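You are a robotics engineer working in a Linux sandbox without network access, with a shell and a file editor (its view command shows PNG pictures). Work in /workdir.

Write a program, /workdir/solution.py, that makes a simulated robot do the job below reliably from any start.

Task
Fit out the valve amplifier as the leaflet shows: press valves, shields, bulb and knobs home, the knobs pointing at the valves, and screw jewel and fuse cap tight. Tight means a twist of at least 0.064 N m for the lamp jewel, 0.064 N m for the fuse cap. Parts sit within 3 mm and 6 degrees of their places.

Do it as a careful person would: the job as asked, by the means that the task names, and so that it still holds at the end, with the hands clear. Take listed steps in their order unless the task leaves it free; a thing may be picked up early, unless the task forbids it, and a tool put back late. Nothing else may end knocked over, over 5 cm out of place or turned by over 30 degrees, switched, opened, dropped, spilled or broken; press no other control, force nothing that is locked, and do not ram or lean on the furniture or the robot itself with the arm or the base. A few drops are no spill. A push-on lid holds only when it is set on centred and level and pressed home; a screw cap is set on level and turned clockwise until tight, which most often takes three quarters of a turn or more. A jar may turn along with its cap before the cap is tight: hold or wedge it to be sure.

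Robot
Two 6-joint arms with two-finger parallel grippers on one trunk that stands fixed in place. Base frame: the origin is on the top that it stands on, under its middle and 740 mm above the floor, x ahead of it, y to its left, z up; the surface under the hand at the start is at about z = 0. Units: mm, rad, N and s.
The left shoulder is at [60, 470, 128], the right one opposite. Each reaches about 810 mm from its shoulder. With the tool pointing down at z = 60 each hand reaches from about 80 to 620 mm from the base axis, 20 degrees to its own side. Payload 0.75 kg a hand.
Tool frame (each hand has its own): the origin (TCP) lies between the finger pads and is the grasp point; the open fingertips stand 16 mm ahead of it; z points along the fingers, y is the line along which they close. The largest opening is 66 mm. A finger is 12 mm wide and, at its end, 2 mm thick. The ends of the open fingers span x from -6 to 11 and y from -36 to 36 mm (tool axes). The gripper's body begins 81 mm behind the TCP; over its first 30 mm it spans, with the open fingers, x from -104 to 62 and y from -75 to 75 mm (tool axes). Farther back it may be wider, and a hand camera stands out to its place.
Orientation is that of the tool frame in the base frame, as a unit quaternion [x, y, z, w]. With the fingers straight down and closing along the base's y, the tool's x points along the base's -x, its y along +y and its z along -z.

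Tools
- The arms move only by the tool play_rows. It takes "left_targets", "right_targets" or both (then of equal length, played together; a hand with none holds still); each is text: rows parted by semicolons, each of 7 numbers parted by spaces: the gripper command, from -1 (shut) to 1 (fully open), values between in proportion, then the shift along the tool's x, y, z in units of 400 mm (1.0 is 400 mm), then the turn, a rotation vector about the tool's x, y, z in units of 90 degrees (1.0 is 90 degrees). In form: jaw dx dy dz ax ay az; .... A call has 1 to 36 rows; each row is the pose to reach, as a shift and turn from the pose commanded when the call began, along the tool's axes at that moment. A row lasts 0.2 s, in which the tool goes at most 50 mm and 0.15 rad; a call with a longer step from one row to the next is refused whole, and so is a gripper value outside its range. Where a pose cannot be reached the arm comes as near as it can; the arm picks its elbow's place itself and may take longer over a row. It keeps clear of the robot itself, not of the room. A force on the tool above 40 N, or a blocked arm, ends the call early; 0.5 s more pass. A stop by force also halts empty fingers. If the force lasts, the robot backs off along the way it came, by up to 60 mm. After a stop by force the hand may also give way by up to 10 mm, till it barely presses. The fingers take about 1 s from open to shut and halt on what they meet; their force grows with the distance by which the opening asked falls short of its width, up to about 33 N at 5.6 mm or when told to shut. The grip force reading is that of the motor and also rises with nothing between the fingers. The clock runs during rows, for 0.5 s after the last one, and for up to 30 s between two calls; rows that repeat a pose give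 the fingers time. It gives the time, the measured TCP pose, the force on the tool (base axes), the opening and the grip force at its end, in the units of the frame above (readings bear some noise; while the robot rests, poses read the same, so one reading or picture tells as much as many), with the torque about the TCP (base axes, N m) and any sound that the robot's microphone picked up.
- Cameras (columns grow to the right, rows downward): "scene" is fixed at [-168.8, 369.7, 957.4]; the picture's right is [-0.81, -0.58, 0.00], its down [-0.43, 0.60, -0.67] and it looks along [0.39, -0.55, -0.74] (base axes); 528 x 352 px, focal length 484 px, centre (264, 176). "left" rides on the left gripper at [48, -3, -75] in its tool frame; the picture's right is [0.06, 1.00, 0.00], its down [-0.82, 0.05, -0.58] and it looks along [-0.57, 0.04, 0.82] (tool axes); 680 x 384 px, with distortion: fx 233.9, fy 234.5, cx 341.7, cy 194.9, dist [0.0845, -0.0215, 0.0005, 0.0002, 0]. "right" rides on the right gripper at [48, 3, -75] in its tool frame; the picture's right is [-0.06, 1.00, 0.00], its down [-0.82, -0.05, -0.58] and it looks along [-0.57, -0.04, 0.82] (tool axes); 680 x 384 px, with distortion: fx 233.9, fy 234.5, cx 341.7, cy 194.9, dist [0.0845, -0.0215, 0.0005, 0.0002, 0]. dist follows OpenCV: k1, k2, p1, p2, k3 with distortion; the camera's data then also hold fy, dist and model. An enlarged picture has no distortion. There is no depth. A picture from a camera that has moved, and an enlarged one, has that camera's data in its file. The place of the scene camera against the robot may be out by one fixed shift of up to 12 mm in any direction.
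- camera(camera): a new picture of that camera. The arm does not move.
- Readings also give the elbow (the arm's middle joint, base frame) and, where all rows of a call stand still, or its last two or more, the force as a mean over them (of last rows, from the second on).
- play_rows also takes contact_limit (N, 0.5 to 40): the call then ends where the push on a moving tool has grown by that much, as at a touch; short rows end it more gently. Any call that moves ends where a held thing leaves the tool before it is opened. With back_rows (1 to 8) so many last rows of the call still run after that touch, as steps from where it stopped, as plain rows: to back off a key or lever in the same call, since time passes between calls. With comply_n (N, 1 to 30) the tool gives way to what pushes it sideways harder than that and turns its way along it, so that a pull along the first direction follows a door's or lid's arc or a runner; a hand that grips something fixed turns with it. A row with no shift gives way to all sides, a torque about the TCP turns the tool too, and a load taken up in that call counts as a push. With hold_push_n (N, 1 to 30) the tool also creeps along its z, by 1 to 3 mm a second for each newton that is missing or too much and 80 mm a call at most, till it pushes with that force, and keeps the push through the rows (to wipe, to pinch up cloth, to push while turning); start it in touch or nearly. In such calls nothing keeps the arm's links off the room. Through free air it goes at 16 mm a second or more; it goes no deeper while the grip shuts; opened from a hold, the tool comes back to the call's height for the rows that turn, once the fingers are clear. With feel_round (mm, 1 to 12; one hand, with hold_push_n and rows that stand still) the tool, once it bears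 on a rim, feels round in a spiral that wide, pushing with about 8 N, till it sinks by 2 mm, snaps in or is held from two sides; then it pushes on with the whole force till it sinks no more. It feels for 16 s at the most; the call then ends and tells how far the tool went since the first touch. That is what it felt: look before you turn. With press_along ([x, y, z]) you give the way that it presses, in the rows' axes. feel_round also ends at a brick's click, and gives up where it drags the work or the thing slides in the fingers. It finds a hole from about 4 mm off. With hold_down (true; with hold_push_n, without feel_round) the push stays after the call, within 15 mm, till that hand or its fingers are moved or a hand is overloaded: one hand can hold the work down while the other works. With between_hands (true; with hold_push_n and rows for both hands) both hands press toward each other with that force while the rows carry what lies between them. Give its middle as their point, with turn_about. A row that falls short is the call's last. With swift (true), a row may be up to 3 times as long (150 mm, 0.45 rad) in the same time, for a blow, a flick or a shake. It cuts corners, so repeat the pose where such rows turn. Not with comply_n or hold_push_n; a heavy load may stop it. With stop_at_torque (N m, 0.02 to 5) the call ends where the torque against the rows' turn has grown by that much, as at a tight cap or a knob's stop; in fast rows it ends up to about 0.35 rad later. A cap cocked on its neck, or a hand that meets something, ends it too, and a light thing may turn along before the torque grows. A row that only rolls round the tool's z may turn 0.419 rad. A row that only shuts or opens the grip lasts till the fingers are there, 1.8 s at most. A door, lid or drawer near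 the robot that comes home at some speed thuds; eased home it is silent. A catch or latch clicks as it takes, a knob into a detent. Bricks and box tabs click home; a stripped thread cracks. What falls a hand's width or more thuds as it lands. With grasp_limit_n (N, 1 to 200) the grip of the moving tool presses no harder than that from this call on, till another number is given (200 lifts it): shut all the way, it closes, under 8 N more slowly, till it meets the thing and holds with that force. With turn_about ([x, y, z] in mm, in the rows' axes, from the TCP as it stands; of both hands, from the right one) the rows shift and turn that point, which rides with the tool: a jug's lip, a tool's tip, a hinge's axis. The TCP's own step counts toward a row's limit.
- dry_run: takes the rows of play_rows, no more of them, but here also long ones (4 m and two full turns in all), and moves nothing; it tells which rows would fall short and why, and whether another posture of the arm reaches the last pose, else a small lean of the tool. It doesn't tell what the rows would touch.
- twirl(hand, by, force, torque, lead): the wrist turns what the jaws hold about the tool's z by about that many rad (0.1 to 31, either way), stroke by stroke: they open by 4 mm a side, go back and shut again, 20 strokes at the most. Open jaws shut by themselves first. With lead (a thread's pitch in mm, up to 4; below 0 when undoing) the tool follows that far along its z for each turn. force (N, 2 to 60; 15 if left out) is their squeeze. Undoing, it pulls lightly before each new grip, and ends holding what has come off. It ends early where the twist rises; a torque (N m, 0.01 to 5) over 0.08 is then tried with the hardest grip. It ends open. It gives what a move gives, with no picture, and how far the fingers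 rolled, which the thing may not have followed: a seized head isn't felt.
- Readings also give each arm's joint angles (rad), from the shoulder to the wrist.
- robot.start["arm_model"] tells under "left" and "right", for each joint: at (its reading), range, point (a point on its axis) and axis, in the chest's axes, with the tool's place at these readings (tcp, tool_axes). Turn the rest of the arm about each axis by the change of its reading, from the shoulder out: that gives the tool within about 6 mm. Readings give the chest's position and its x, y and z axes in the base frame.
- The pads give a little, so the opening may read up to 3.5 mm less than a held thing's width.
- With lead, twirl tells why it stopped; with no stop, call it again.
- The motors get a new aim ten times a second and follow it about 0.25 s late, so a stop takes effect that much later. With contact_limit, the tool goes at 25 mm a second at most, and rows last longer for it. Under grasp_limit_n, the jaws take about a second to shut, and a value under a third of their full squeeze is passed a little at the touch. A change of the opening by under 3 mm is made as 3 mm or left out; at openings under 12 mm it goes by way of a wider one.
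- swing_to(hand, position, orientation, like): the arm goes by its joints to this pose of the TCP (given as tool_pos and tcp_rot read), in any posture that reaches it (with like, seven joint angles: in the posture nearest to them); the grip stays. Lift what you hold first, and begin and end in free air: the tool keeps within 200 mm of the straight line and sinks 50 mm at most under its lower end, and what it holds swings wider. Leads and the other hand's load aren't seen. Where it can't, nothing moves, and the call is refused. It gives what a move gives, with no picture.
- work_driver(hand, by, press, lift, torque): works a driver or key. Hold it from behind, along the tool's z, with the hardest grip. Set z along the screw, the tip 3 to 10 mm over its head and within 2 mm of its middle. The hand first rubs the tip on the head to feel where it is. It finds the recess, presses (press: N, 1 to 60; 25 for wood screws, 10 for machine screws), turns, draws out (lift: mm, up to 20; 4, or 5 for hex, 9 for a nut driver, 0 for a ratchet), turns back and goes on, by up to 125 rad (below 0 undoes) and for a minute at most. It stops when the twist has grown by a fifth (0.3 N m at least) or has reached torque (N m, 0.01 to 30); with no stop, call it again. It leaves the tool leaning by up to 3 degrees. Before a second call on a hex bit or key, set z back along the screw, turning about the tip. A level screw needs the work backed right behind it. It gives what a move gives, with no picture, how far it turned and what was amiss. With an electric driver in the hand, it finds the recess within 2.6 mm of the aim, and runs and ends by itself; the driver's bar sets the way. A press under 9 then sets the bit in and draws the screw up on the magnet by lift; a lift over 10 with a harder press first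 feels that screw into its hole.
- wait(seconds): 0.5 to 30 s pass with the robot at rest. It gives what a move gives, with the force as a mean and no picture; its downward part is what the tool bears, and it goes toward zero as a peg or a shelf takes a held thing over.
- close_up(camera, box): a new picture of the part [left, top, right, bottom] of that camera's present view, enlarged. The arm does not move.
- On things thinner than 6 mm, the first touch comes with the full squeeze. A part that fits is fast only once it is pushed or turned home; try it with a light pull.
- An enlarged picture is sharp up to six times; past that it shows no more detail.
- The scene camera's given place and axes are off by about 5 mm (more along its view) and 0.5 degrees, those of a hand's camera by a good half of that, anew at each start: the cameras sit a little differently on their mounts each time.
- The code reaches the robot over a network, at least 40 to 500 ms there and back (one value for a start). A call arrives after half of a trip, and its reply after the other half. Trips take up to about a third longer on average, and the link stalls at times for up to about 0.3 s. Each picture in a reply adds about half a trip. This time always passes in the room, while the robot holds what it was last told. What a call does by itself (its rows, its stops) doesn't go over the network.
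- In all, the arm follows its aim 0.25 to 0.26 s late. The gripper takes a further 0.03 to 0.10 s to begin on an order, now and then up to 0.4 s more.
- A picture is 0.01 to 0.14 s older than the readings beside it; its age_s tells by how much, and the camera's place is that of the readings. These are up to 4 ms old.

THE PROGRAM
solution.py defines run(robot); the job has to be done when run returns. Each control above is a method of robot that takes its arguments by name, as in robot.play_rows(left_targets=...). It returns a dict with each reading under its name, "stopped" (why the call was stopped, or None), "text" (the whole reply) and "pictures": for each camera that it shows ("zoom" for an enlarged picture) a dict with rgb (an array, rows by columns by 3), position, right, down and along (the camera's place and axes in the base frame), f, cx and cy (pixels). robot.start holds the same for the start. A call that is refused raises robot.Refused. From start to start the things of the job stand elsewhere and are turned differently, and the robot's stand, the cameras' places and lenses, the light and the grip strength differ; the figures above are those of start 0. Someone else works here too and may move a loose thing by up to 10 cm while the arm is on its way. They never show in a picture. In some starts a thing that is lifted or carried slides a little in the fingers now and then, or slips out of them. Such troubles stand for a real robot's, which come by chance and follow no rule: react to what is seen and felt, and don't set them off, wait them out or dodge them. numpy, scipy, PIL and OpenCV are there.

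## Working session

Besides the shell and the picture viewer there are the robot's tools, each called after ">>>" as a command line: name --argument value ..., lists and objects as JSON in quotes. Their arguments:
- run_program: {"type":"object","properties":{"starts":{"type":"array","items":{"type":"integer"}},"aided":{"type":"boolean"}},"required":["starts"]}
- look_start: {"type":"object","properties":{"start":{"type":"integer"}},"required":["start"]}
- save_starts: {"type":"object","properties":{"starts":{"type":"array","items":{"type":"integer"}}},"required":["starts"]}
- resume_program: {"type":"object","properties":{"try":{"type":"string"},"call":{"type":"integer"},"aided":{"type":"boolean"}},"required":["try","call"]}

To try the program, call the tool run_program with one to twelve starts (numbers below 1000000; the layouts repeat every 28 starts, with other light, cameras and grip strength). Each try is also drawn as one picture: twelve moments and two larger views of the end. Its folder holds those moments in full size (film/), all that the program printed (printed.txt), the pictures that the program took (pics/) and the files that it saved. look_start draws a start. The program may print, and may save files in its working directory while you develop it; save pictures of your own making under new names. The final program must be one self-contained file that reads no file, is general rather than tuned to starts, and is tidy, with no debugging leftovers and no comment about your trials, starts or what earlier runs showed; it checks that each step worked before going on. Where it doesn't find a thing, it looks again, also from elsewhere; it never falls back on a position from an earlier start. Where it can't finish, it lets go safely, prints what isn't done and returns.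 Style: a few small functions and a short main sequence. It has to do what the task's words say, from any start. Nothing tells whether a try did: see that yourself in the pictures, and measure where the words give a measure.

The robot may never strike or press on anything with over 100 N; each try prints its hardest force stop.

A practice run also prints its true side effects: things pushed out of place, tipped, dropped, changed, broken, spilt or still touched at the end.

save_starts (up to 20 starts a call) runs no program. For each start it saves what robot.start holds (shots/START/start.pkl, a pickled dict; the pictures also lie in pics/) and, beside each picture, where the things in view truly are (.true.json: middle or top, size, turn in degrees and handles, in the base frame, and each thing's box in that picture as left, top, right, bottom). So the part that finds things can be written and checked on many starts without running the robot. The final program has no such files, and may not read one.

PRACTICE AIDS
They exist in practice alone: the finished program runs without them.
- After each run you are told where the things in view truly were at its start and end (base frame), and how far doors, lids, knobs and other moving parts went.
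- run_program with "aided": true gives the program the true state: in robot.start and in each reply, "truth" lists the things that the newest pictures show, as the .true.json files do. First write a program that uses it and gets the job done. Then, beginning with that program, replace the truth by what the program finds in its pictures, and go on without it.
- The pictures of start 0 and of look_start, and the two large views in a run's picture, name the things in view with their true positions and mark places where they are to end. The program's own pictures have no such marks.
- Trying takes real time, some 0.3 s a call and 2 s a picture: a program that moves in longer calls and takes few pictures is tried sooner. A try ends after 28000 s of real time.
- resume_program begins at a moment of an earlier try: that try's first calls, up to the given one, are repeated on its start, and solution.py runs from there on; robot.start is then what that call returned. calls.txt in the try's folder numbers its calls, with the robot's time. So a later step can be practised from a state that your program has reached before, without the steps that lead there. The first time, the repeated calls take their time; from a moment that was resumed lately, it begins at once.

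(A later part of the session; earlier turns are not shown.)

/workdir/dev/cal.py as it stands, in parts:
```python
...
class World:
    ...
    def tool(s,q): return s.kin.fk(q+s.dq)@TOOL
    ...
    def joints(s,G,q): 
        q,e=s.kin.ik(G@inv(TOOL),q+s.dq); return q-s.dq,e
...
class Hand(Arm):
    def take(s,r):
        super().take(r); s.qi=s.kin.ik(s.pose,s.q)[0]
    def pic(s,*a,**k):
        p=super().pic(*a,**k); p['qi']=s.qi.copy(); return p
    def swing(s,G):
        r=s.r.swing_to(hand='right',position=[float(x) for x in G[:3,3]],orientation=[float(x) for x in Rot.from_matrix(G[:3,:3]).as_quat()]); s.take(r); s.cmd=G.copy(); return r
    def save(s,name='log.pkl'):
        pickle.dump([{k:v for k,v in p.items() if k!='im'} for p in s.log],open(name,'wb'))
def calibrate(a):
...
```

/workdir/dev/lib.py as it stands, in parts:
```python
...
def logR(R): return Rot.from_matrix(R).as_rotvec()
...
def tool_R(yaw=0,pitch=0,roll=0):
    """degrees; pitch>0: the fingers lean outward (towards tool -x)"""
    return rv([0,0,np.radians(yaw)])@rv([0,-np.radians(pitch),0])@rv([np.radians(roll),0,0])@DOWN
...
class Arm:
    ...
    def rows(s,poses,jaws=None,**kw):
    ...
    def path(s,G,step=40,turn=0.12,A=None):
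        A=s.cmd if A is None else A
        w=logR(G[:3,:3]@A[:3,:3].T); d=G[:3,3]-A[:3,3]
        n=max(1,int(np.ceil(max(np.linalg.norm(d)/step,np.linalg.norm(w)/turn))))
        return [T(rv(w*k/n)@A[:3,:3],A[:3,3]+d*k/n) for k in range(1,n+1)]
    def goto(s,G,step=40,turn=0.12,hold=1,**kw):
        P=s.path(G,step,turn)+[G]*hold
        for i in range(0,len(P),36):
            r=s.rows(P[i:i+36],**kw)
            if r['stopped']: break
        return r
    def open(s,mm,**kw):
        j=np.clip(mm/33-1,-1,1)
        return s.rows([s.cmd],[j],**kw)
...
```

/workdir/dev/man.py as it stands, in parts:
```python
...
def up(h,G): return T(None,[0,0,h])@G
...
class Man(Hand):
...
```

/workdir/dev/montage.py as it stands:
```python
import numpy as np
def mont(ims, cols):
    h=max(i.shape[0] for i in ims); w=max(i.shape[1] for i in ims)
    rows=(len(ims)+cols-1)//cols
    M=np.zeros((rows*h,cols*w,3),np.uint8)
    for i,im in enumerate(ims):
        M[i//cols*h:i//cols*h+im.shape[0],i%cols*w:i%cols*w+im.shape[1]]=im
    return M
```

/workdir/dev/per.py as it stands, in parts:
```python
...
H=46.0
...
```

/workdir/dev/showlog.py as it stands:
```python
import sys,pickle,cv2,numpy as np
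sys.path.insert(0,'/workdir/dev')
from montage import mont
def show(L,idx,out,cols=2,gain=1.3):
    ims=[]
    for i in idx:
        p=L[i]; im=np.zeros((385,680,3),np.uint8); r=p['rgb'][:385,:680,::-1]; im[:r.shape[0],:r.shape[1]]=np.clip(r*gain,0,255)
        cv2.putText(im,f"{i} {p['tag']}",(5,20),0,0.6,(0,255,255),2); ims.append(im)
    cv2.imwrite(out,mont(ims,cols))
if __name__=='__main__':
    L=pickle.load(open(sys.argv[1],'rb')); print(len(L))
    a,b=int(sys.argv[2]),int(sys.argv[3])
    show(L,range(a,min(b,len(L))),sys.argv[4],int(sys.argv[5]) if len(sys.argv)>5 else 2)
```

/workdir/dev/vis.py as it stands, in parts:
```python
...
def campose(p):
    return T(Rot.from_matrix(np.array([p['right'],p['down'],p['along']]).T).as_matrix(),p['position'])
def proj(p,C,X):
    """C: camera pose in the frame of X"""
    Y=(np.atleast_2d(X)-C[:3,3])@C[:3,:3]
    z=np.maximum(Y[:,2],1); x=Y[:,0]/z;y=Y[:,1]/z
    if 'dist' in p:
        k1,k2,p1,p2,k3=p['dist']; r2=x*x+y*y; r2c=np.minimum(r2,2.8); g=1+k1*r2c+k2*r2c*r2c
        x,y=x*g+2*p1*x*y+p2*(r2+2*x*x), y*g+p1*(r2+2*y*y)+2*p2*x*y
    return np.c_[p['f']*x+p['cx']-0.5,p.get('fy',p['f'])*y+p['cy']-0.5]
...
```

View /workdir/view/a.png

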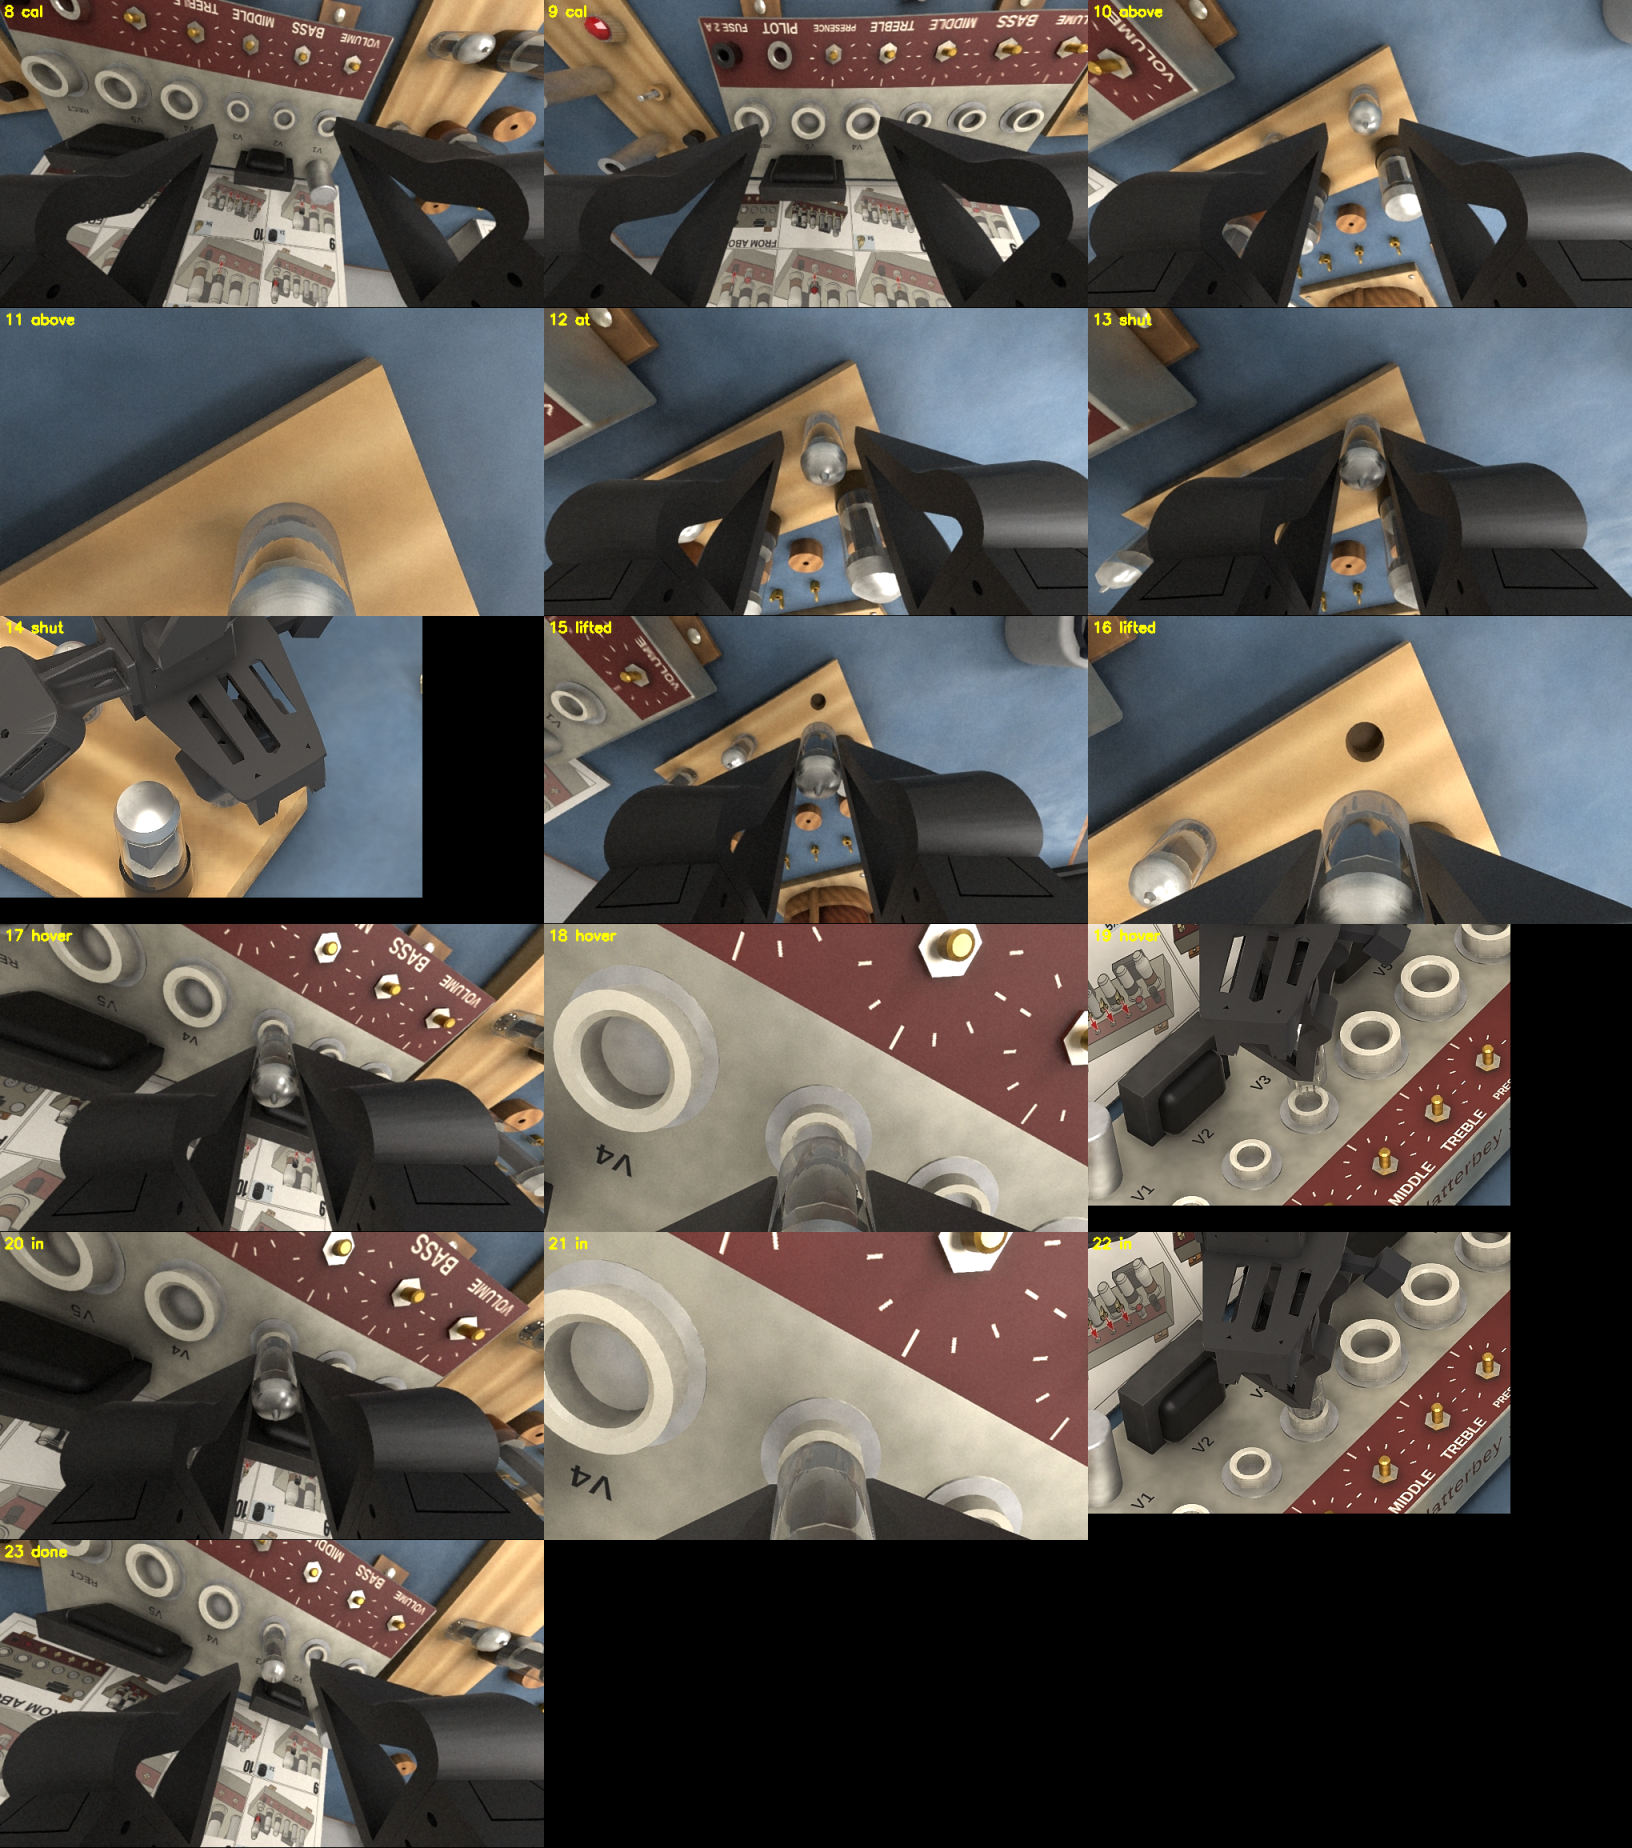

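```bash
cd /workdir; cat > solution.py <<'E'
import sys; sys.path.insert(0,'/workdir/dev')
from man import *
def run(robot):
    a=Man(robot); out=[]; rng=np.random.default_rng(0)
    a.swing(T(tool_R(0,0),[250,-320,160])); a.open(0)
    for pos,yaw,pitch in (([250,-330,18],0,0),([480,-390,18],0,0),([250,-330,17],70,20),([230,-60,18],60,25)):
        G=T(tool_R(yaw,pitch),pos); a.goto(up(150,G)); a.goto(up(15,G)); a.goto(G,3)
        qc=a.kin.ik(G,a.qi)[0]; J=a.kin.fk(qc,True)[1]; tipv=G[:3,2]*16; Jt=(J[:3]+np.cross(J[3:].T,tipv).T)/1000
        K=np.array([150,310,300,60,110,30.])
        q0=a.kin.ik(up(-3,G),qc)[0]
        for F in [(0,0,0),(0,0,5),(0,0,10),(0,0,15),(0,0,20),(0,0,25),(4,0,25),(-4,0,25),(0,4,25),(0,-4,25),(4,4,20),(-4,-4,20),(0,0,20),(0,0,10)]:
            r=a.goto(a.kin.fk(q0-Jt.T@np.array(F)/K),3,hold=2); out.append((F,a.cmd.copy(),a.qi.copy(),a.force.copy(),a.torque.copy(),bool(r['stopped'])))
            if r['stopped']: break
        a.goto(up(150,G))
    pickle.dump((a.kin,out),open('press.pkl','wb'))
    b=Arm(robot,'left'); G=T(tool_R(-80,60),[270,200,140])
    r=robot.swing_to(hand='left',position=list(G[:3,3]),orientation=list(Rot.from_matrix(G[:3,:3]).as_quat())); b.take(r)
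    a.goto(T(tool_R(20,0),[374,-177,130])); a.open(20)
    b.pic(); b.pic([250,20,430,180]); b.save()
E
```

```text
(no output)
```

>>> run_program --starts '[0]'

```text
start 0: the program ran to its end; ended at 103 s after 66 calls; force stops 1, the hardest at 50 N; side effects: none; picture: runs/010_start0/film.png
truly, at the start (base frame, mm): glass fuse middle [365.0, -450.0, 24.0], turned -72.0 degrees; small valve middle [212.0, -6.0, 43.0], turned -86.0 degrees; valve shield middle [277.0, -535.0, 40.0], turned -72.0 degrees; small valve middle [297.0, 0.0, 43.0], turned -86.0 degrees; valve shield middle [353.0, -511.0, 40.0], turned -72.0 degrees; small valve middle [382.0, 6.0, 43.0], turned -86.0 degrees; valve shield middle [429.0, -486.0, 40.0], turned -72.0 degrees; power valve middle [209.0, 48.0, 49.0], turned -86.0 degrees; power valve middle [293.0, 54.0, 49.0], turned -86.0 degrees; rectifier valve middle [378.0, 60.0, 57.0], turned -86.0 degrees; pilot bulb middle [251.0, -487.0, 21.0], turned -72.0 degrees; lamp jewel middle [308.0, -469.0, 20.0], turned -72.0 degrees; fuse cap middle [422.0, -431.0, 17.0], turned -72.0 degrees; pointer knob middle [166.0, -122.0, 8.0], turned -55.0 degrees; pointer knob middle [279.0, -182.0, 8.0], turned -154.0 degrees; pointer knob middle [184.0, -200.0, 8.0], turned -115.0 degrees
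truly, at the end (base frame, mm): small valve middle [212.0, -6.0, 43.0], turned -86.0 degrees; valve shield middle [277.0, -535.0, 40.0], turned -72.0 degrees; small valve middle [297.0, 0.0, 43.0], turned -86.0 degrees; valve shield middle [353.0, -511.0, 40.0], turned -72.0 degrees; small valve middle [382.0, 6.0, 43.0], turned -86.0 degrees; valve shield middle [429.0, -486.0, 40.0], turned -72.0 degrees; power valve middle [209.0, 48.0, 49.0], turned -86.0 degrees; power valve middle [293.0, 54.0, 49.0], turned -86.0 degrees; rectifier valve middle [378.0, 60.0, 57.0], turned -86.0 degrees; pilot bulb middle [251.0, -487.0, 21.0], turned -72.0 degrees; lamp jewel middle [308.0, -469.0, 20.0], turned -72.0 degrees; fuse cap middle [422.0, -431.0, 17.0], turned -72.0 degrees; pointer knob middle [166.0, -122.0, 8.0], turned -55.0 degrees; pointer knob middle [279.0, -182.0, 8.0], turned -154.0 degrees; pointer knob middle [184.0, -200.0, 8.0], turned -115.0 degrees; pointer knob middle [244.0, -266.0, 8.0], turned -53.0 degrees
STOPPED stopped in row 3 (right hand): the force on the tool passed its limit at 50 N (the readings are from after the stop); the commanded pose is now the measured one
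```

```bash
cd /workdir; python - <<'E'
import pickle,numpy as np,sys
sys.path.insert(0,'dev')
from cal import *
np.set_printoptions(precision=1,suppress=True,linewidth=190,formatter={'float':lambda x:'%5.1f'%x})
kin,out=pickle.load(open('runs/010_start0/press.pkl','rb'))
X=[]
for Fc,cmd,qi,F,Tq,st in out:
    if st: continue
    qc=kin.ik(cmd,qi)[0]; M,J=kin.fk(qi,True); tau=J[:3].T@F/1000+J[3:].T@Tq
    print(np.array(Fc),pt(M,[0,0,16]) if 0 else M[:3,3]+16*M[:3,2],'lag',(qi-qc)*1e3,'F',F,'tau',tau); X.append(np.r_[qi-qc,tau,Fc[2]])
X=np.array(X); X=X[X[:,-1]>5]
for j in range(6):
    A=np.c_[X[:,j],np.ones(len(X))]; c=np.linalg.lstsq(A,X[:,6+j],rcond=None)[0]; print(j,c,(A@c-X[:,6+j]).std().round(2),np.corrcoef(X[:,j],X[:,6+j])[0,1].round(2))
E
python dev/showlog.py runs/010_start0/log.pkl 0 2 view/a.png 2
```

```text
[0 0 0] [249.2 -330.1   0.1] lag [  0.8  -2.7  -2.3   1.1   9.3  -0.0] F [ -2.0  -1.0  12.4] tau [  0.1  -2.4  -1.4   0.0   0.7   0.0]
[0 0 5] [249.3 -330.1  -0.0] lag [  0.4  -7.8  -3.7   1.7   5.9  -0.8] F [ -1.2  -1.7  20.1] tau [ -0.2  -4.3  -3.1  -0.1   0.6   0.1]
[ 0  0 10] [249.3 -330.1  -0.0] lag [  1.4 -12.6  -6.1   0.0   4.1   1.4] F [ -1.7  -0.9  23.4] tau [  0.1  -5.1  -3.9   0.0   0.6  -0.0]
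[ 0  0 15] [249.2 -330.1  -0.1] lag [  1.7 -16.3  -9.2   0.0   3.7   1.7] F [ -2.0  -1.4  29.7] tau [  0.0  -6.5  -5.0   0.0   0.6   0.0]
[ 0  0 20] [249.2 -330.1  -0.1] lag [  1.7 -20.1 -12.7   0.0   3.7   1.7] F [ -1.2  -2.2  31.0] tau [ -0.2  -7.0  -5.4  -0.2   0.5   0.0]
[ 0  0 25] [249.2 -330.1  -0.1] lag [  1.7 -23.9 -16.2   0.0   3.7   1.7] F [ -1.2   0.3  32.1] tau [  0.2  -7.5  -6.3   0.1   0.2  -0.0]
[ 4  0 25] [249.2 -330.0  -0.2] lag [ -1.7 -24.8 -20.9  -5.9  -3.1   2.0] F [  2.4   0.6  38.1] tau [ -0.2  -9.1  -8.7  -0.2  -0.3  -0.0]
[-4  0 25] [249.3 -330.1  -0.1] lag [  2.8 -22.1 -12.1  10.0  10.5  -5.9] F [ -6.8  -2.2  37.8] tau [  0.5  -8.1  -5.0   0.3   1.4   0.0]
[ 0  4 25] [249.1 -330.0  -0.1] lag [  9.7 -25.2 -19.2   4.0  -1.4   5.6] F [ -0.6   2.7  34.1] tau [  0.6  -8.2  -7.6   0.4  -0.3   0.0]
[ 0 -4 25] [249.2 -330.0  -0.1] lag [ -3.1 -22.8 -13.0  -8.1   8.3   0.0] F [ -3.4  -3.8  36.9] tau [ -0.2  -8.0  -5.4  -0.3   1.2  -0.1]
[ 4  4 20] [249.2 -330.0  -0.1] lag [  1.0 -22.0 -21.2   6.2  -6.8  -5.3] F [  2.3   3.6  28.8] tau [  0.4  -7.4  -7.8   0.2  -1.0  -0.0]
[-4 -4 20] [249.3 -330.1  -0.1] lag [  0.1 -17.6  -4.9  -2.1  14.7  -0.6] F [ -8.1  -5.7  31.6] tau [  0.0  -6.3  -2.3   0.1   2.0   0.0]
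[ 0  0 20] [249.2 -330.1  -0.1] lag [  1.7 -20.1 -12.7   0.0   3.7  -0.3] F [  0.7  -0.8  31.3] tau [ -0.3  -7.2  -6.3  -0.1   0.2   0.0]
[ 0  0 10] [249.3 -330.1  -0.0] lag [  1.4 -12.6  -6.1   0.0   4.1  -0.6] F [ -2.3  -2.1  22.7] tau [ -0.0  -5.1  -3.5  -0.1   0.5  -0.0]
[0 0 0] [480.7 -389.1   0.1] lag [  2.3   3.1  -9.5  -1.4  10.8   1.0] F [  1.2   0.6  10.0] tau [  0.2  -4.3  -2.8   0.0  -0.1  -0.0]
[0 0 5] [480.7 -389.1   0.0] lag [  2.8  -7.2  -7.7  -2.8   2.2   2.4] F [  0.0   0.4  14.7] tau [  0.1  -6.3  -3.7   0.1   0.0   0.0]
[ 0  0 10] [480.7 -389.1  -0.1] lag [  2.8 -13.9 -11.8  -2.8   1.9   2.4] F [  1.2   0.5  19.1] tau [  0.1  -8.2  -5.1   0.0  -0.1   0.0]
[ 0  0 15] [480.7 -389.1  -0.1] lag [  1.0 -21.2 -15.3   1.9   0.9  -2.0] F [  0.2  -0.1  21.3] tau [  0.0  -9.2  -5.5  -0.0  -0.1  -0.1]
[ 0  0 20] [480.7 -389.1  -0.2] lag [  1.9 -27.7 -19.8  -0.4   1.1   0.2] F [  1.1   0.2  25.4] tau [ -0.0 -11.0  -6.8   0.0  -0.2   0.0]
[ 0  0 25] [480.7 -389.1  -0.3] lag [  1.9 -34.4 -23.9  -0.4   0.8  -1.8] F [  3.2   0.8  29.3] tau [  0.1 -12.9  -8.5  -0.0  -0.6  -0.0]
[ 4  0 25] [480.7 -389.1  -0.3] lag [ -0.2 -36.0 -28.8  -2.7  -6.9  -1.8] F [  4.6   0.9  28.8] tau [  0.0 -13.2  -9.3  -0.1  -1.2  -0.0]
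[-4  0 25] [480.7 -389.1  -0.3] lag [  4.1 -32.8 -19.0   1.8   8.5  -1.8] F [ -3.0  -1.0  30.9] tau [ -0.2 -12.9  -6.6   0.0   0.6   0.0]
[ 0  4 25] [480.8 -389.1  -0.4] lag [ 14.2 -35.4 -23.3   8.7  -3.1   0.8] F [  2.2   2.9  30.1] tau [  1.0 -13.3  -8.7   0.5  -0.7   0.1]
[ 0 -4 25] [480.7 -389.0  -0.4] lag [-11.1 -34.4 -22.2  -7.7   1.0  -6.2] F [  2.0  -1.9  31.9] tau [ -0.9 -13.8  -8.6  -0.5  -0.3  -0.1]
[ 4  4 20] [480.8 -389.2  -0.3] lag [ 10.9 -30.6 -23.7   8.7 -11.1   0.4] F [  6.4   4.3  27.5] tau [  1.3 -12.5  -9.5   0.6  -1.4   0.0]
[-4 -4 20] [480.8 -389.1  -0.3] lag [ -7.9 -26.9 -11.6  -8.2   6.8  -3.6] F [ -4.6  -1.8  27.9] tau [ -0.3 -11.3  -5.2  -0.2   1.0  -0.0]
[ 0  0 20] [480.8 -389.2  -0.3] lag [  1.0 -28.9 -17.4   1.5  -2.4  -1.8] F [  1.4   0.2  26.5] tau [ -0.1 -11.5  -7.2   0.1  -0.3   0.1]
[ 0  0 10] [480.8 -389.1  -0.1] lag [  1.2 -15.4  -9.3   1.5  -1.8  -3.6] F [  0.3   0.1  17.8] tau [ -0.0  -7.8  -4.7   0.1  -0.2   0.0]
[0 0 0] [236.2 -54.2   5.4] lag [ -0.3  -9.4  -4.6 -24.4  11.8  11.1] F [ -3.5  -6.2  15.8] tau [  0.3  -5.8  -1.7   0.0   0.4   0.0]
[0 0 5] [236.2 -54.2   5.5] lag [ -0.8 -18.4  -5.0 -27.2  -0.8  13.0] F [ -2.4  -7.4  22.1] tau [ -0.3  -8.6  -3.4  -0.1   0.0  -0.0]
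[ 0  0 10] [236.0 -54.2   5.4] lag [  0.8 -25.2 -10.7 -34.1  -3.0  21.3] F [ -2.4  -5.9  22.3] tau [ -0.0  -9.1  -4.2  -0.2  -0.5  -0.0]
[ 0  0 15] [236.1 -54.2   5.4] lag [ -1.5 -32.7 -15.5 -23.6  -8.8  12.4] F [ -2.5  -7.5  26.8] tau [ -0.2 -11.0  -5.2  -0.3  -0.7  -0.0]
[ 0  0 20] [236.0 -54.1   5.4] lag [ -0.4 -39.6 -21.6 -28.6 -11.0  15.7] F [ -2.4  -3.9  31.1] tau [  0.3 -13.1  -7.6  -0.2  -1.5  -0.0]
[ 0  0 25] [235.9 -54.1   5.3] lag [  0.3 -47.0 -25.5 -33.4 -17.2  18.2] F [ -2.8  -4.4  34.2] tau [  0.5 -14.6  -8.5  -0.3  -1.8  -0.1]
[ 4  0 25] [235.9 -54.0   5.3] lag [-10.7 -47.4 -27.7 -38.9 -18.4  18.3] F [ -0.3  -2.8  36.6] tau [ -0.4 -15.7  -9.9  -0.4  -2.2   0.0]
[-4  0 25] [236.0 -54.2   5.3] lag [ 12.2 -46.1 -24.6 -32.9 -13.3  25.7] F [ -3.6  -1.4  33.7] tau [  1.2 -14.5  -9.1  -0.1  -2.1   0.0]
[ 0  4 25] [235.9 -54.1   5.3] lag [  4.5 -48.2 -31.5 -28.6 -22.3  16.4] F [ -0.9   0.7  34.1] tau [  0.5 -15.2 -10.6  -0.3  -2.9   0.0]
[ 0 -4 25] [236.0 -54.1   5.3] lag [ -4.9 -45.0 -22.1 -31.2  -7.6  17.1] F [ -3.5  -8.6  35.0] tau [ -0.0 -14.4  -7.1  -0.3  -1.1   0.0]
[ 4  4 20] [236.0 -54.0   5.4] lag [ -6.7 -41.3 -29.1 -32.9 -18.6  17.0] F [  0.3   0.8  29.3] tau [  0.0 -13.1  -9.3  -0.4  -2.5  -0.0]
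[-4 -4 20] [236.1 -54.2   5.4] lag [  5.8 -37.5 -14.9 -24.3  -2.1  16.2] F [ -5.8  -8.6  29.5] tau [  0.9 -11.9  -5.1  -0.1  -0.5  -0.0]
[ 0  0 20] [236.0 -54.1   5.4] lag [  0.3 -39.2 -22.7 -31.1  -8.7  16.5] F [ -3.2  -4.2  29.0] tau [  0.6 -12.2  -6.8  -0.2  -1.3  -0.0]
[ 0  0 10] [236.1 -54.1   5.4] lag [ -0.0 -24.6 -12.4 -28.9  -0.8  15.9] F [ -1.9  -4.1  22.2] tau [ -0.0  -9.1  -4.9  -0.1  -0.8   0.1]
0 [ 67.7   0.1] 0.26 0.81
1 [275.1  -2.4] 0.99 0.94
2 [277.7  -1.8] 0.59 0.96
3 [ 10.7   0.1] 0.17 0.7
4 [124.3  -0.1] 0.26 0.97
5 [  0.5  -0.0] 0.04 0.12
2
```

View /workdir/view/a.png

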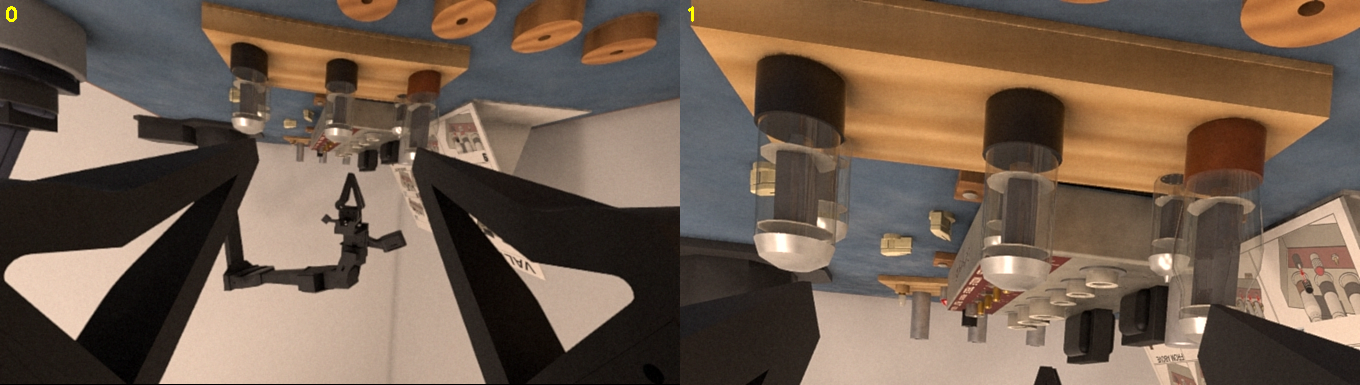

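```bash
cd /workdir; cat > dev/man.py <<'E'
from cal import *
def up(h,G): return T(None,[0,0,h])@G
def pt(G,x): return G[:3,:3]@np.array(x,float)+G[:3,3]
K=np.array([70,270,270,55,120,20.])
def between(A,G,step,turn=.1):
    w=logR(G[:3,:3]@A[:3,:3].T); d=G[:3,3]-A[:3,3]
    n=max(1,int(np.ceil(max(np.linalg.norm(d)/step,np.linalg.norm(w)/turn))))
    return [T(rv(w*k/n)@A[:3,:3],A[:3,3]+d*k/n) for k in range(1,n+1)]
class Man(Hand):
    w=None; goal=None; way=np.zeros(6); trim=np.zeros(3); push=0
    def true(s): return s.w.tool(s.qi)
    def move(s,G,step=25,push=0,tip=(0,0,0),hold=0,**kw):
        if s.goal is None: s.goal=s.true()
        q=s.w.joints(s.goal,s.qi)[0]; rows=[]; P=between(s.goal,G,step)
        n=max(len(P),int(abs(push-s.push)/5))
        if n>len(P): P=[P[min(len(P)-1,i*len(P)//n)] for i in range(n)]
        for i,A in enumerate(P):
            qn,e=s.w.joints(A,q)
            if e>1: print('UNREACHABLE',A[:3,3],e)
            s.way=np.clip(s.way+(qn-q)/.001,-1,1); q=qn
            M,J=s.kin.fk(q,True); r=-J[2,1]
            lo=np.array([-1,2.5,0,-1.5,-3,-2])*1e-3; hi=np.array([1,.088*r-8.6,18,1.5,3,2])*1e-3
            lag=(lo+hi)/2+s.way*(lo-hi)/2
            f=s.push+(push-s.push)*(i+1)/len(P)
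            Jz=(J[2]+np.cross(J[3:].T,M[:3,:3]@np.array(tip,float))[:,2])/1000
            rows.append(T(None,s.trim)@s.kin.fk(q-lag-Jz*f/K))
        rows+=[rows[-1]]*hold; s.goal=G; s.push=push
        for i in range(0,len(rows),36):
            r=s.rows(rows[i:i+36],**kw)
            if r['stopped']: s.goal=None; s.push=0; s.trim=np.zeros(3); break
        return r
    def travel(s,G,z=200):
        A=s.true() if s.goal is None else s.goal
        if A[2,3]<z-10: s.move(up(z-A[2,3],A))
        s.trim=np.zeros(3); s.move(up(max(0,z-G[2,3]),G))
    def lower(s,G,heights,tip=(0,0,0),step=12):
        for h in heights:
            A=up(h,G); s.move(A,step); e=pt(A,tip)-pt(s.true(),tip); s.trim=s.trim+e*[.7,.7,.5]
        return e
    def tell(s,tag,tip=(0,0,0),frame=None):
        P=s.true() if frame is None else inv(frame)@s.true()
        print(tag,'tip',pt(P,tip),'F',s.force,'Tq',s.torque,'open',s.opening,s.grip,s.last['stopped'] or '',*[l for l in s.last['text'].split('\n') if not l.startswith(('left','right_','chest','time_s','right joints','stops so'))])
    def scene(s,X,half=40,tag=''):
        p=s.sp; uv=proj(p,campose(p),np.array(X,float))[0]
        return s.pic([uv[0]-half*1.5,uv[1]-half,uv[0]+half*1.5,uv[1]+half],tag,'scene')
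    def observer(s):
        G=T(tool_R(-80,58),[300,190,175])
        s.r.swing_to(hand='left',position=list(G[:3,3]),orientation=list(Rot.from_matrix(G[:3,:3]).as_quat()))
        p=s.pic(cam='left'); s.log.pop(); p.pop('rgb'); s.lp=p; s.lfix=np.zeros(2)
    def side(s,X,tag='',half=57):
        p=s.lp; uv=proj(p,campose(p),np.array(X,float))[0]+s.lfix
        p=s.pic([uv[0]-half,uv[1]-half*.565,uv[0]+half,uv[1]+half*.565],tag,'left'); p['rgb']=p['rgb'][::-1,::-1]
KEEP=('w','cmd','jaw','sp','lp','lfix','goal','way','trim','push','extra')
def resume(robot,name):
    d=pickle.load(open(name,'rb')); a=Man.__new__(Man); a.r=robot; a.side_=None
    a.__dict__.update(d); a.kin=a.w.kin; a.log=[]; a.__dict__['side']='right'; a.take(robot.start); return a
def checkpoint(a,name):
    a.goto(a.cmd,hold=0); pickle.dump({k:getattr(a,k,None) for k in KEEP},open(name,'wb')); print('checkpoint',name,a.time)
Man.view=Man.side; del Man.side
E
cat > solution.py <<'E'
import sys; sys.path.insert(0,'/workdir/dev')
from man import *
def run(robot):
    a=Man(robot); a.sp=robot.start['pictures']['scene']; a.w=w=calibrate(a); a.observer(); checkpoint(a,'cal.pkl')
    X=np.array([212,-6,0.]); R=tool_R(70,0)
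    G=T(R,X+[0,0,48])@T(None,[-3,0,0]); a.open(40); a.travel(G); print(a.lower(G,(60,40,25,12,0))); a.tell('at')
    a.open(0); a.tell('shut'); H=inv(a.true())@T(None,X+[0,0,13]); a.goal=G=a.true()
    a.move(up(8,G),4); a.tell('lift');a.move(up(30,G),8); a.tell('lift')
    S=w.W@T(None,[0,34,9.4]); P=T(tool_R(0,0),[0,0,0]); P[:3,3]=S[:3,3]-P[:3,:3]@H[:3,3]; tip=H[:3,3]
    a.travel(P); print(a.lower(P,(30,18,10,5),tip)); a.view(S[:3,3]+[0,0,30],'hover')
    for h,f in ((2,0),(0,0),(-2,0),(-3,0),(-4,3),(-5,6),(-6,10),(-7,14),(-7,18),(-7,22),(-7,26)):
        a.move(up(h,P),3,f,tip,hold=1); a.tell((h,f),tip,S)
        if f in (6,14,26): a.view(S[:3,3]+[0,0,30],str(f))
        if a.force[2]>30: break
    a.goal=a.true(); a.move(a.goal); a.open(40); a.move(up(80,P)); a.view(S[:3,3]+[0,0,30],'done'); a.pic(tag='done'); a.save()
E
```

```text
(no output)
```

>>> run_program --starts '[0]'

```text
start 0: the program ran to its end; ended at 68 s after 61 calls; force stops 0; side effects: none; picture: runs/011_start0/film.png
truly, at the start (base frame, mm): glass fuse middle [365.0, -450.0, 24.0], turned -72.0 degrees; small valve middle [212.0, -6.0, 43.0], turned -86.0 degrees; valve shield middle [277.0, -535.0, 40.0], turned -72.0 degrees; small valve middle [297.0, 0.0, 43.0], turned -86.0 degrees; valve shield middle [353.0, -511.0, 40.0], turned -72.0 degrees; small valve middle [382.0, 6.0, 43.0], turned -86.0 degrees; valve shield middle [429.0, -486.0, 40.0], turned -72.0 degrees; power valve middle [209.0, 48.0, 49.0], turned -86.0 degrees; power valve middle [293.0, 54.0, 49.0], turned -86.0 degrees; rectifier valve middle [378.0, 60.0, 57.0], turned -86.0 degrees; pilot bulb middle [251.0, -487.0, 21.0], turned -72.0 degrees; lamp jewel middle [308.0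, -469.0, 20.0], turned -72.0 degrees; fuse cap middle [422.0, -431.0, 17.0], turned -72.0 degrees; pointer knob middle [166.0, -122.0, 8.0], turned -55.0 degrees; pointer knob middle [279.0, -182.0, 8.0], turned -154.0 degrees; pointer knob middle [184.0, -200.0, 8.0], turned -115.0 degrees
truly, at the end (base frame, mm): glass fuse middle [365.0, -450.0, 24.0], turned -72.0 degrees; small valve middle [377.0, -176.0, 82.0], turned -156.0 degrees; valve shield middle [277.0, -535.0, 40.0], turned -72.0 degrees; small valve middle [298.0, 0.0, 43.0], turned -86.0 degrees; valve shield middle [353.0, -511.0, 40.0], turned -72.0 degrees; small valve middle [383.0, 6.0, 43.0], turned -86.0 degrees; valve shield middle [429.0, -486.0, 40.0], turned -72.0 degrees; power valve middle [209.0, 47.0, 49.0], turned -86.0 degrees; power valve middle [294.0, 54.0, 49.0], turned -86.0 degrees; rectifier valve middle [379.0, 60.0, 57.0], turned -86.0 degrees; lamp jewel middle [308.0, -469.0, 20.0], turned -72.0 degrees; fuse cap middle [422.0, -431.0, 17.0], turned -72.0 degrees; pointer knob middle [166.0, -122.0, 8.0], turned -55.0 degrees; pointer knob middle [279.0, -182.0, 8.0], turned -154.0 degrees; pointer knob middle [184.0, -200.0, 8.0], turned -115.0 degrees; pointer knob middle [244.0, -266.0, 8.0], turned -53.0 degrees
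mount 1.0 edges [637 332 581 433 331 505 557] dq [-0.   -0.06 -0.05 -0.4   1.2  -3.14] W [ 374.74 -210.75   51.69] 0.01 res [0.65 0.66 2.13 1.09 0.99 1.19 1.95]
checkpoint cal.pkl 28.3
[-0.02  0.09 -0.45]
at tip [213.05  -3.27  48.45] F [0.1 1.3 2.5] Tq [-0.16  0.06  0.02] open 39.9 0.1 
shut tip [212.95  -2.87  47.54] F [0.6 0.9 6.6] Tq [-0.14 -0.04 -0.02] open 19.2 33.0 
lift tip [213.85  -0.79  56.64] F [ 0.2  0.5 -3. ] Tq [ 0.13 -0.01  0.02] open 19.2 33.0 
lift tip [213.96  -1.14  78.32] F [ 1.   0.3 -3.7] Tq [ 0.12 -0.08  0.02] open 19.2 32.4 
[0.03 0.01 0.3 ]
(2, 0) tip [0.17 0.03 1.81] F [0.7 0.4 2.6] Tq [-0.03  0.09 -0.04] open 19.2 32.8 
(0, 0) tip [-0.13  0.03 -0.09] F [0.1 0.6 2.2] Tq [-0.11  0.11 -0.01] open 19.2 33.4 
(-2, 0) tip [-0.03 -0.06 -2.19] F [0.6 1.2 2.3] Tq [-0.07  0.14  0.  ] open 19.2 33.3 
(-3, 0) tip [ 0.44 -0.46 -2.4 ] F [-0.1  0.9  5.8] Tq [-0.11  0.09  0.02] open 19.2 32.3 
(-4, 3) tip [ 0.44 -0.44 -3.4 ] F [ 0.3 -0.6  9.9] Tq [-0.11  0.17  0.01] open 19.2 32.5 
(-5, 6) tip [ 0.34 -0.64 -4.1 ] F [ 1.2  0.7 11.5] Tq [-0.09  0.15 -0.02] open 19.2 32.4 
(-6, 10) tip [ 0.44 -0.43 -5.6 ] F [ 1.5  0.  15.2] Tq [-0.05  0.02  0.01] open 19.2 32.9 
(-7, 14) tip [ 0.69 -0.41 -8.68] F [ 3.   2.4 16. ] Tq [-0.04  0.06  0.03] open 19.2 33.2  heard: snap
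(-7, 18) tip [ 0.66 -0.42 -8.69] F [ 4.4  3.2 23.8] Tq [-0.1   0.31 -0.05] open 19.2 33.0 
(-7, 22) tip [ 0.66 -0.42 -8.79] F [ 0.9  0.3 23.9] Tq [0.13 0.15 0.  ] open 19.2 33.4 
(-7, 26) tip [ 0.76 -0.31 -8.89] F [ 4.3  2.3 28.1] Tq [-0.01  0.24  0.03] open 19.2 33.2
```

```bash
cd /workdir; python dev/showlog.py runs/011_start0/log.pkl 10 30 view/a.png 2; grep -n "28.3 s" runs/011_start0/calls.txt
```

```text
16
24:24 28.3 s play_rows
```

View /workdir/view/a.png

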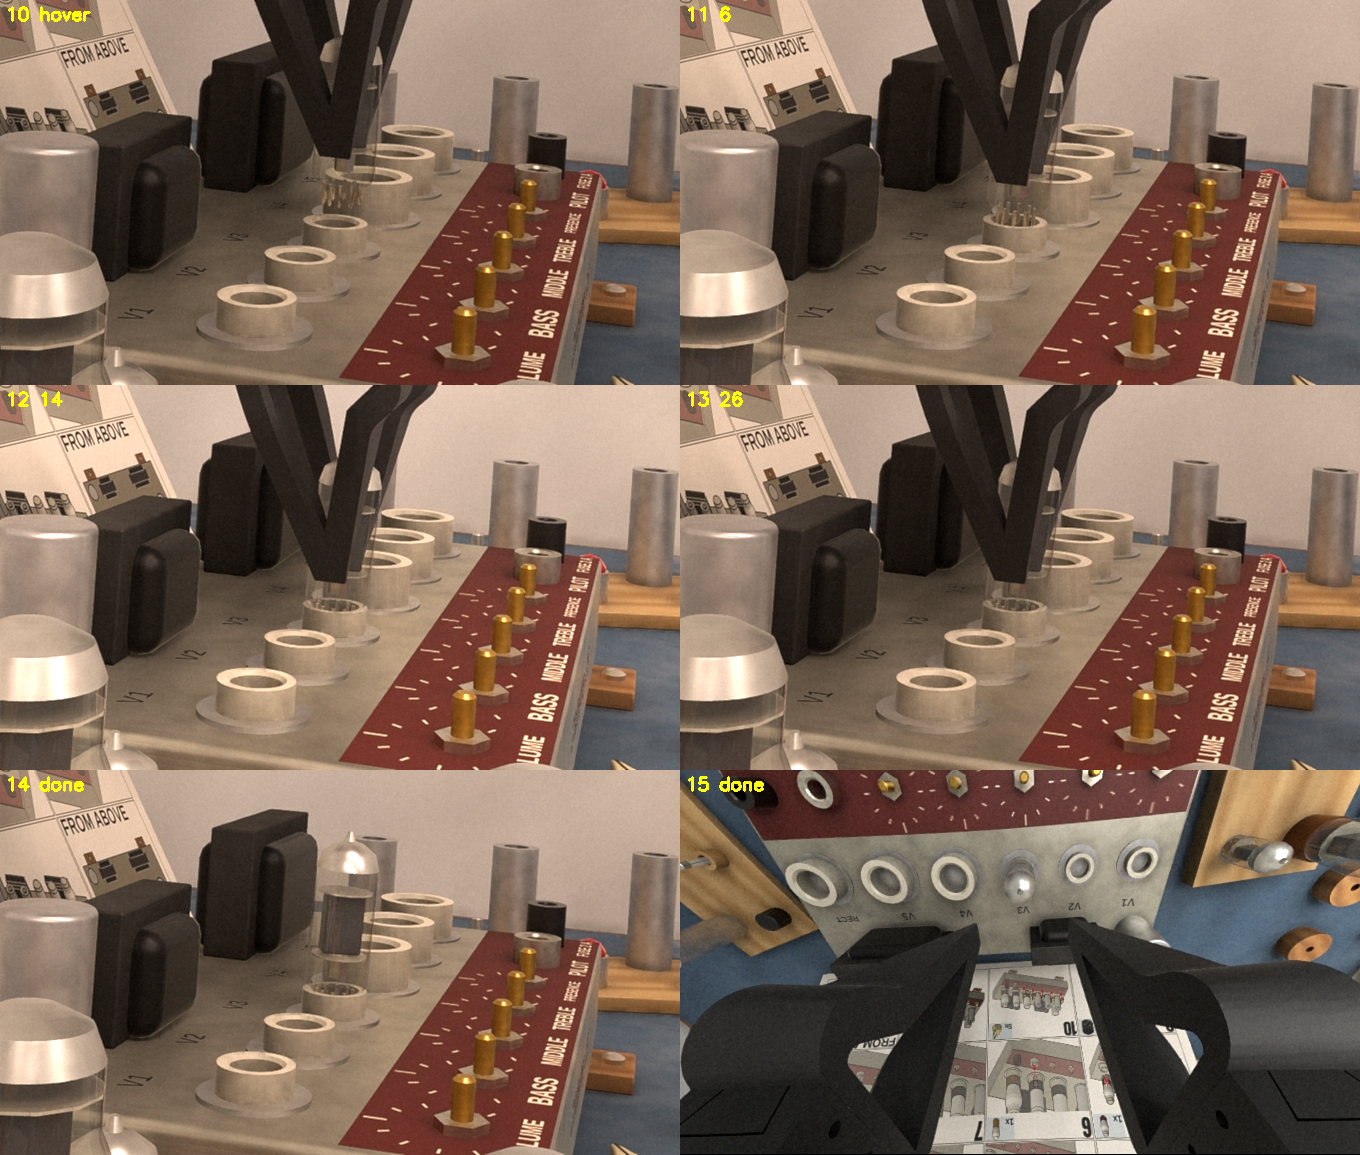

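```bash
cd /workdir; cat > dev/exp.py <<'E'
from man import *
OFF=np.array([-2.0,-.5,0])
def stance(a,X,yaw=None,lift=50):
    az=np.degrees(np.arctan2(X[1]+470,X[0]-60)); yaw=az if yaw is None else yaw
    for pitch in (0,8,16,24,32):
        R=tool_R(yaw,pitch); q,e=a.w.joints(T(R,X+[0,0,lift]),a.w.joints(T(tool_R(az,20),[250,-250,150]),a.qi)[0])
        if e<.5 and q[2]>.45: return yaw,pitch
    return yaw,pitch
def pick(a,X,tips,width,yaw=None,pitch=None,lim=200):
    X=np.array(X,float)+OFF; y,p=stance(a,X+[0,0,tips+16],yaw); p=p if pitch is None else pitch
    G=T(tool_R(y,p),X+[0,0,tips])@T(None,[-3,0,-16] if p==0 else [-3,0,-12]); a.open(min(66,width+18)); a.travel(G); a.lower(G,(70,50)); a.pic(tag='above'); a.lower(G,(25,12,0)); a.pic(tag='at')
    a.open(0,grasp_limit_n=lim); a.tell(('shut',round(y),p)); a.pic(tag='shut'); H=inv(a.true())@T(None,X); a.goal=G=a.true()
    a.move(up(10,G),4); a.move(up(40,G),10); return H,p
def profile(a,H,p,tag):
    P=T(tool_R(0,p),[0,0,0]); X=np.array([300,-20,150]); P[:3,3]=X-P[:3,:3]@H[:3,3]; a.travel(P,230); a.move(P,hold=1); a.view(X+[0,0,25],'profile '+tag,70)
def insert(a,H,p,S,yaw,depth,tag,fmax=26,lead=3):
    S=a.w.W@T(None,S); P=T(tool_R(yaw,p),[0,0,0]); P[:3,3]=S[:3,3]-P[:3,:3]@H[:3,3]; tip=H[:3,3]
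    a.travel(P,230); a.lower(P,(40,20,10),tip); a.pic(tag='hover'); a.pic([230,70,460,200],'hover'); a.lower(P,(5,2),tip); a.view(S[:3,3]+[0,0,30],'hover '+tag)
    h=0; f=0
    for k in range(40):
        z=(inv(S)@a.true()@np.r_[tip,1])[2]
        if a.force[2]>5 or f: f+=3
        r=a.move(up(z-(2.5 if not f else 1),P) if f or depth-(-z)<12 else up(z-8,P),3,f,tip,hold=1); a.tell((tag,f),tip,S)
        if f>=fmax or 'heard' in r['text'] or r['stopped']: break
    a.view(S[:3,3]+[0,0,30],'in '+tag); a.goal=G=a.true(); a.move(G); a.open(a.opening+8); a.move(up(15,G),5); a.move(up(70,G)); a.view(S[:3,3]+[0,0,30],'done '+tag)
E
cat > solution.py <<'E'
import sys; sys.path.insert(0,'/workdir/dev')
from exp import *
def run(robot):
    a=resume(robot,'/workdir/runs/011_start0/cal.pkl')
    for X,y in (([382,6,13],126),([297,0,13],80),([212,-6,13],34)):
        H,p=pick(a,X,20,21)
        if y==126: profile(a,H,p,'small')
        insert(a,H,p,[0,y,9.4],30,9,'small')
    checkpoint(a,'small.pkl')
    H,p=pick(a,[277,-535,8],40,25); profile(a,H,p,'shield'); insert(a,H,p,[0,126,61],45,60,'shield')
    a.save()
E
```

```text
(no output)
```

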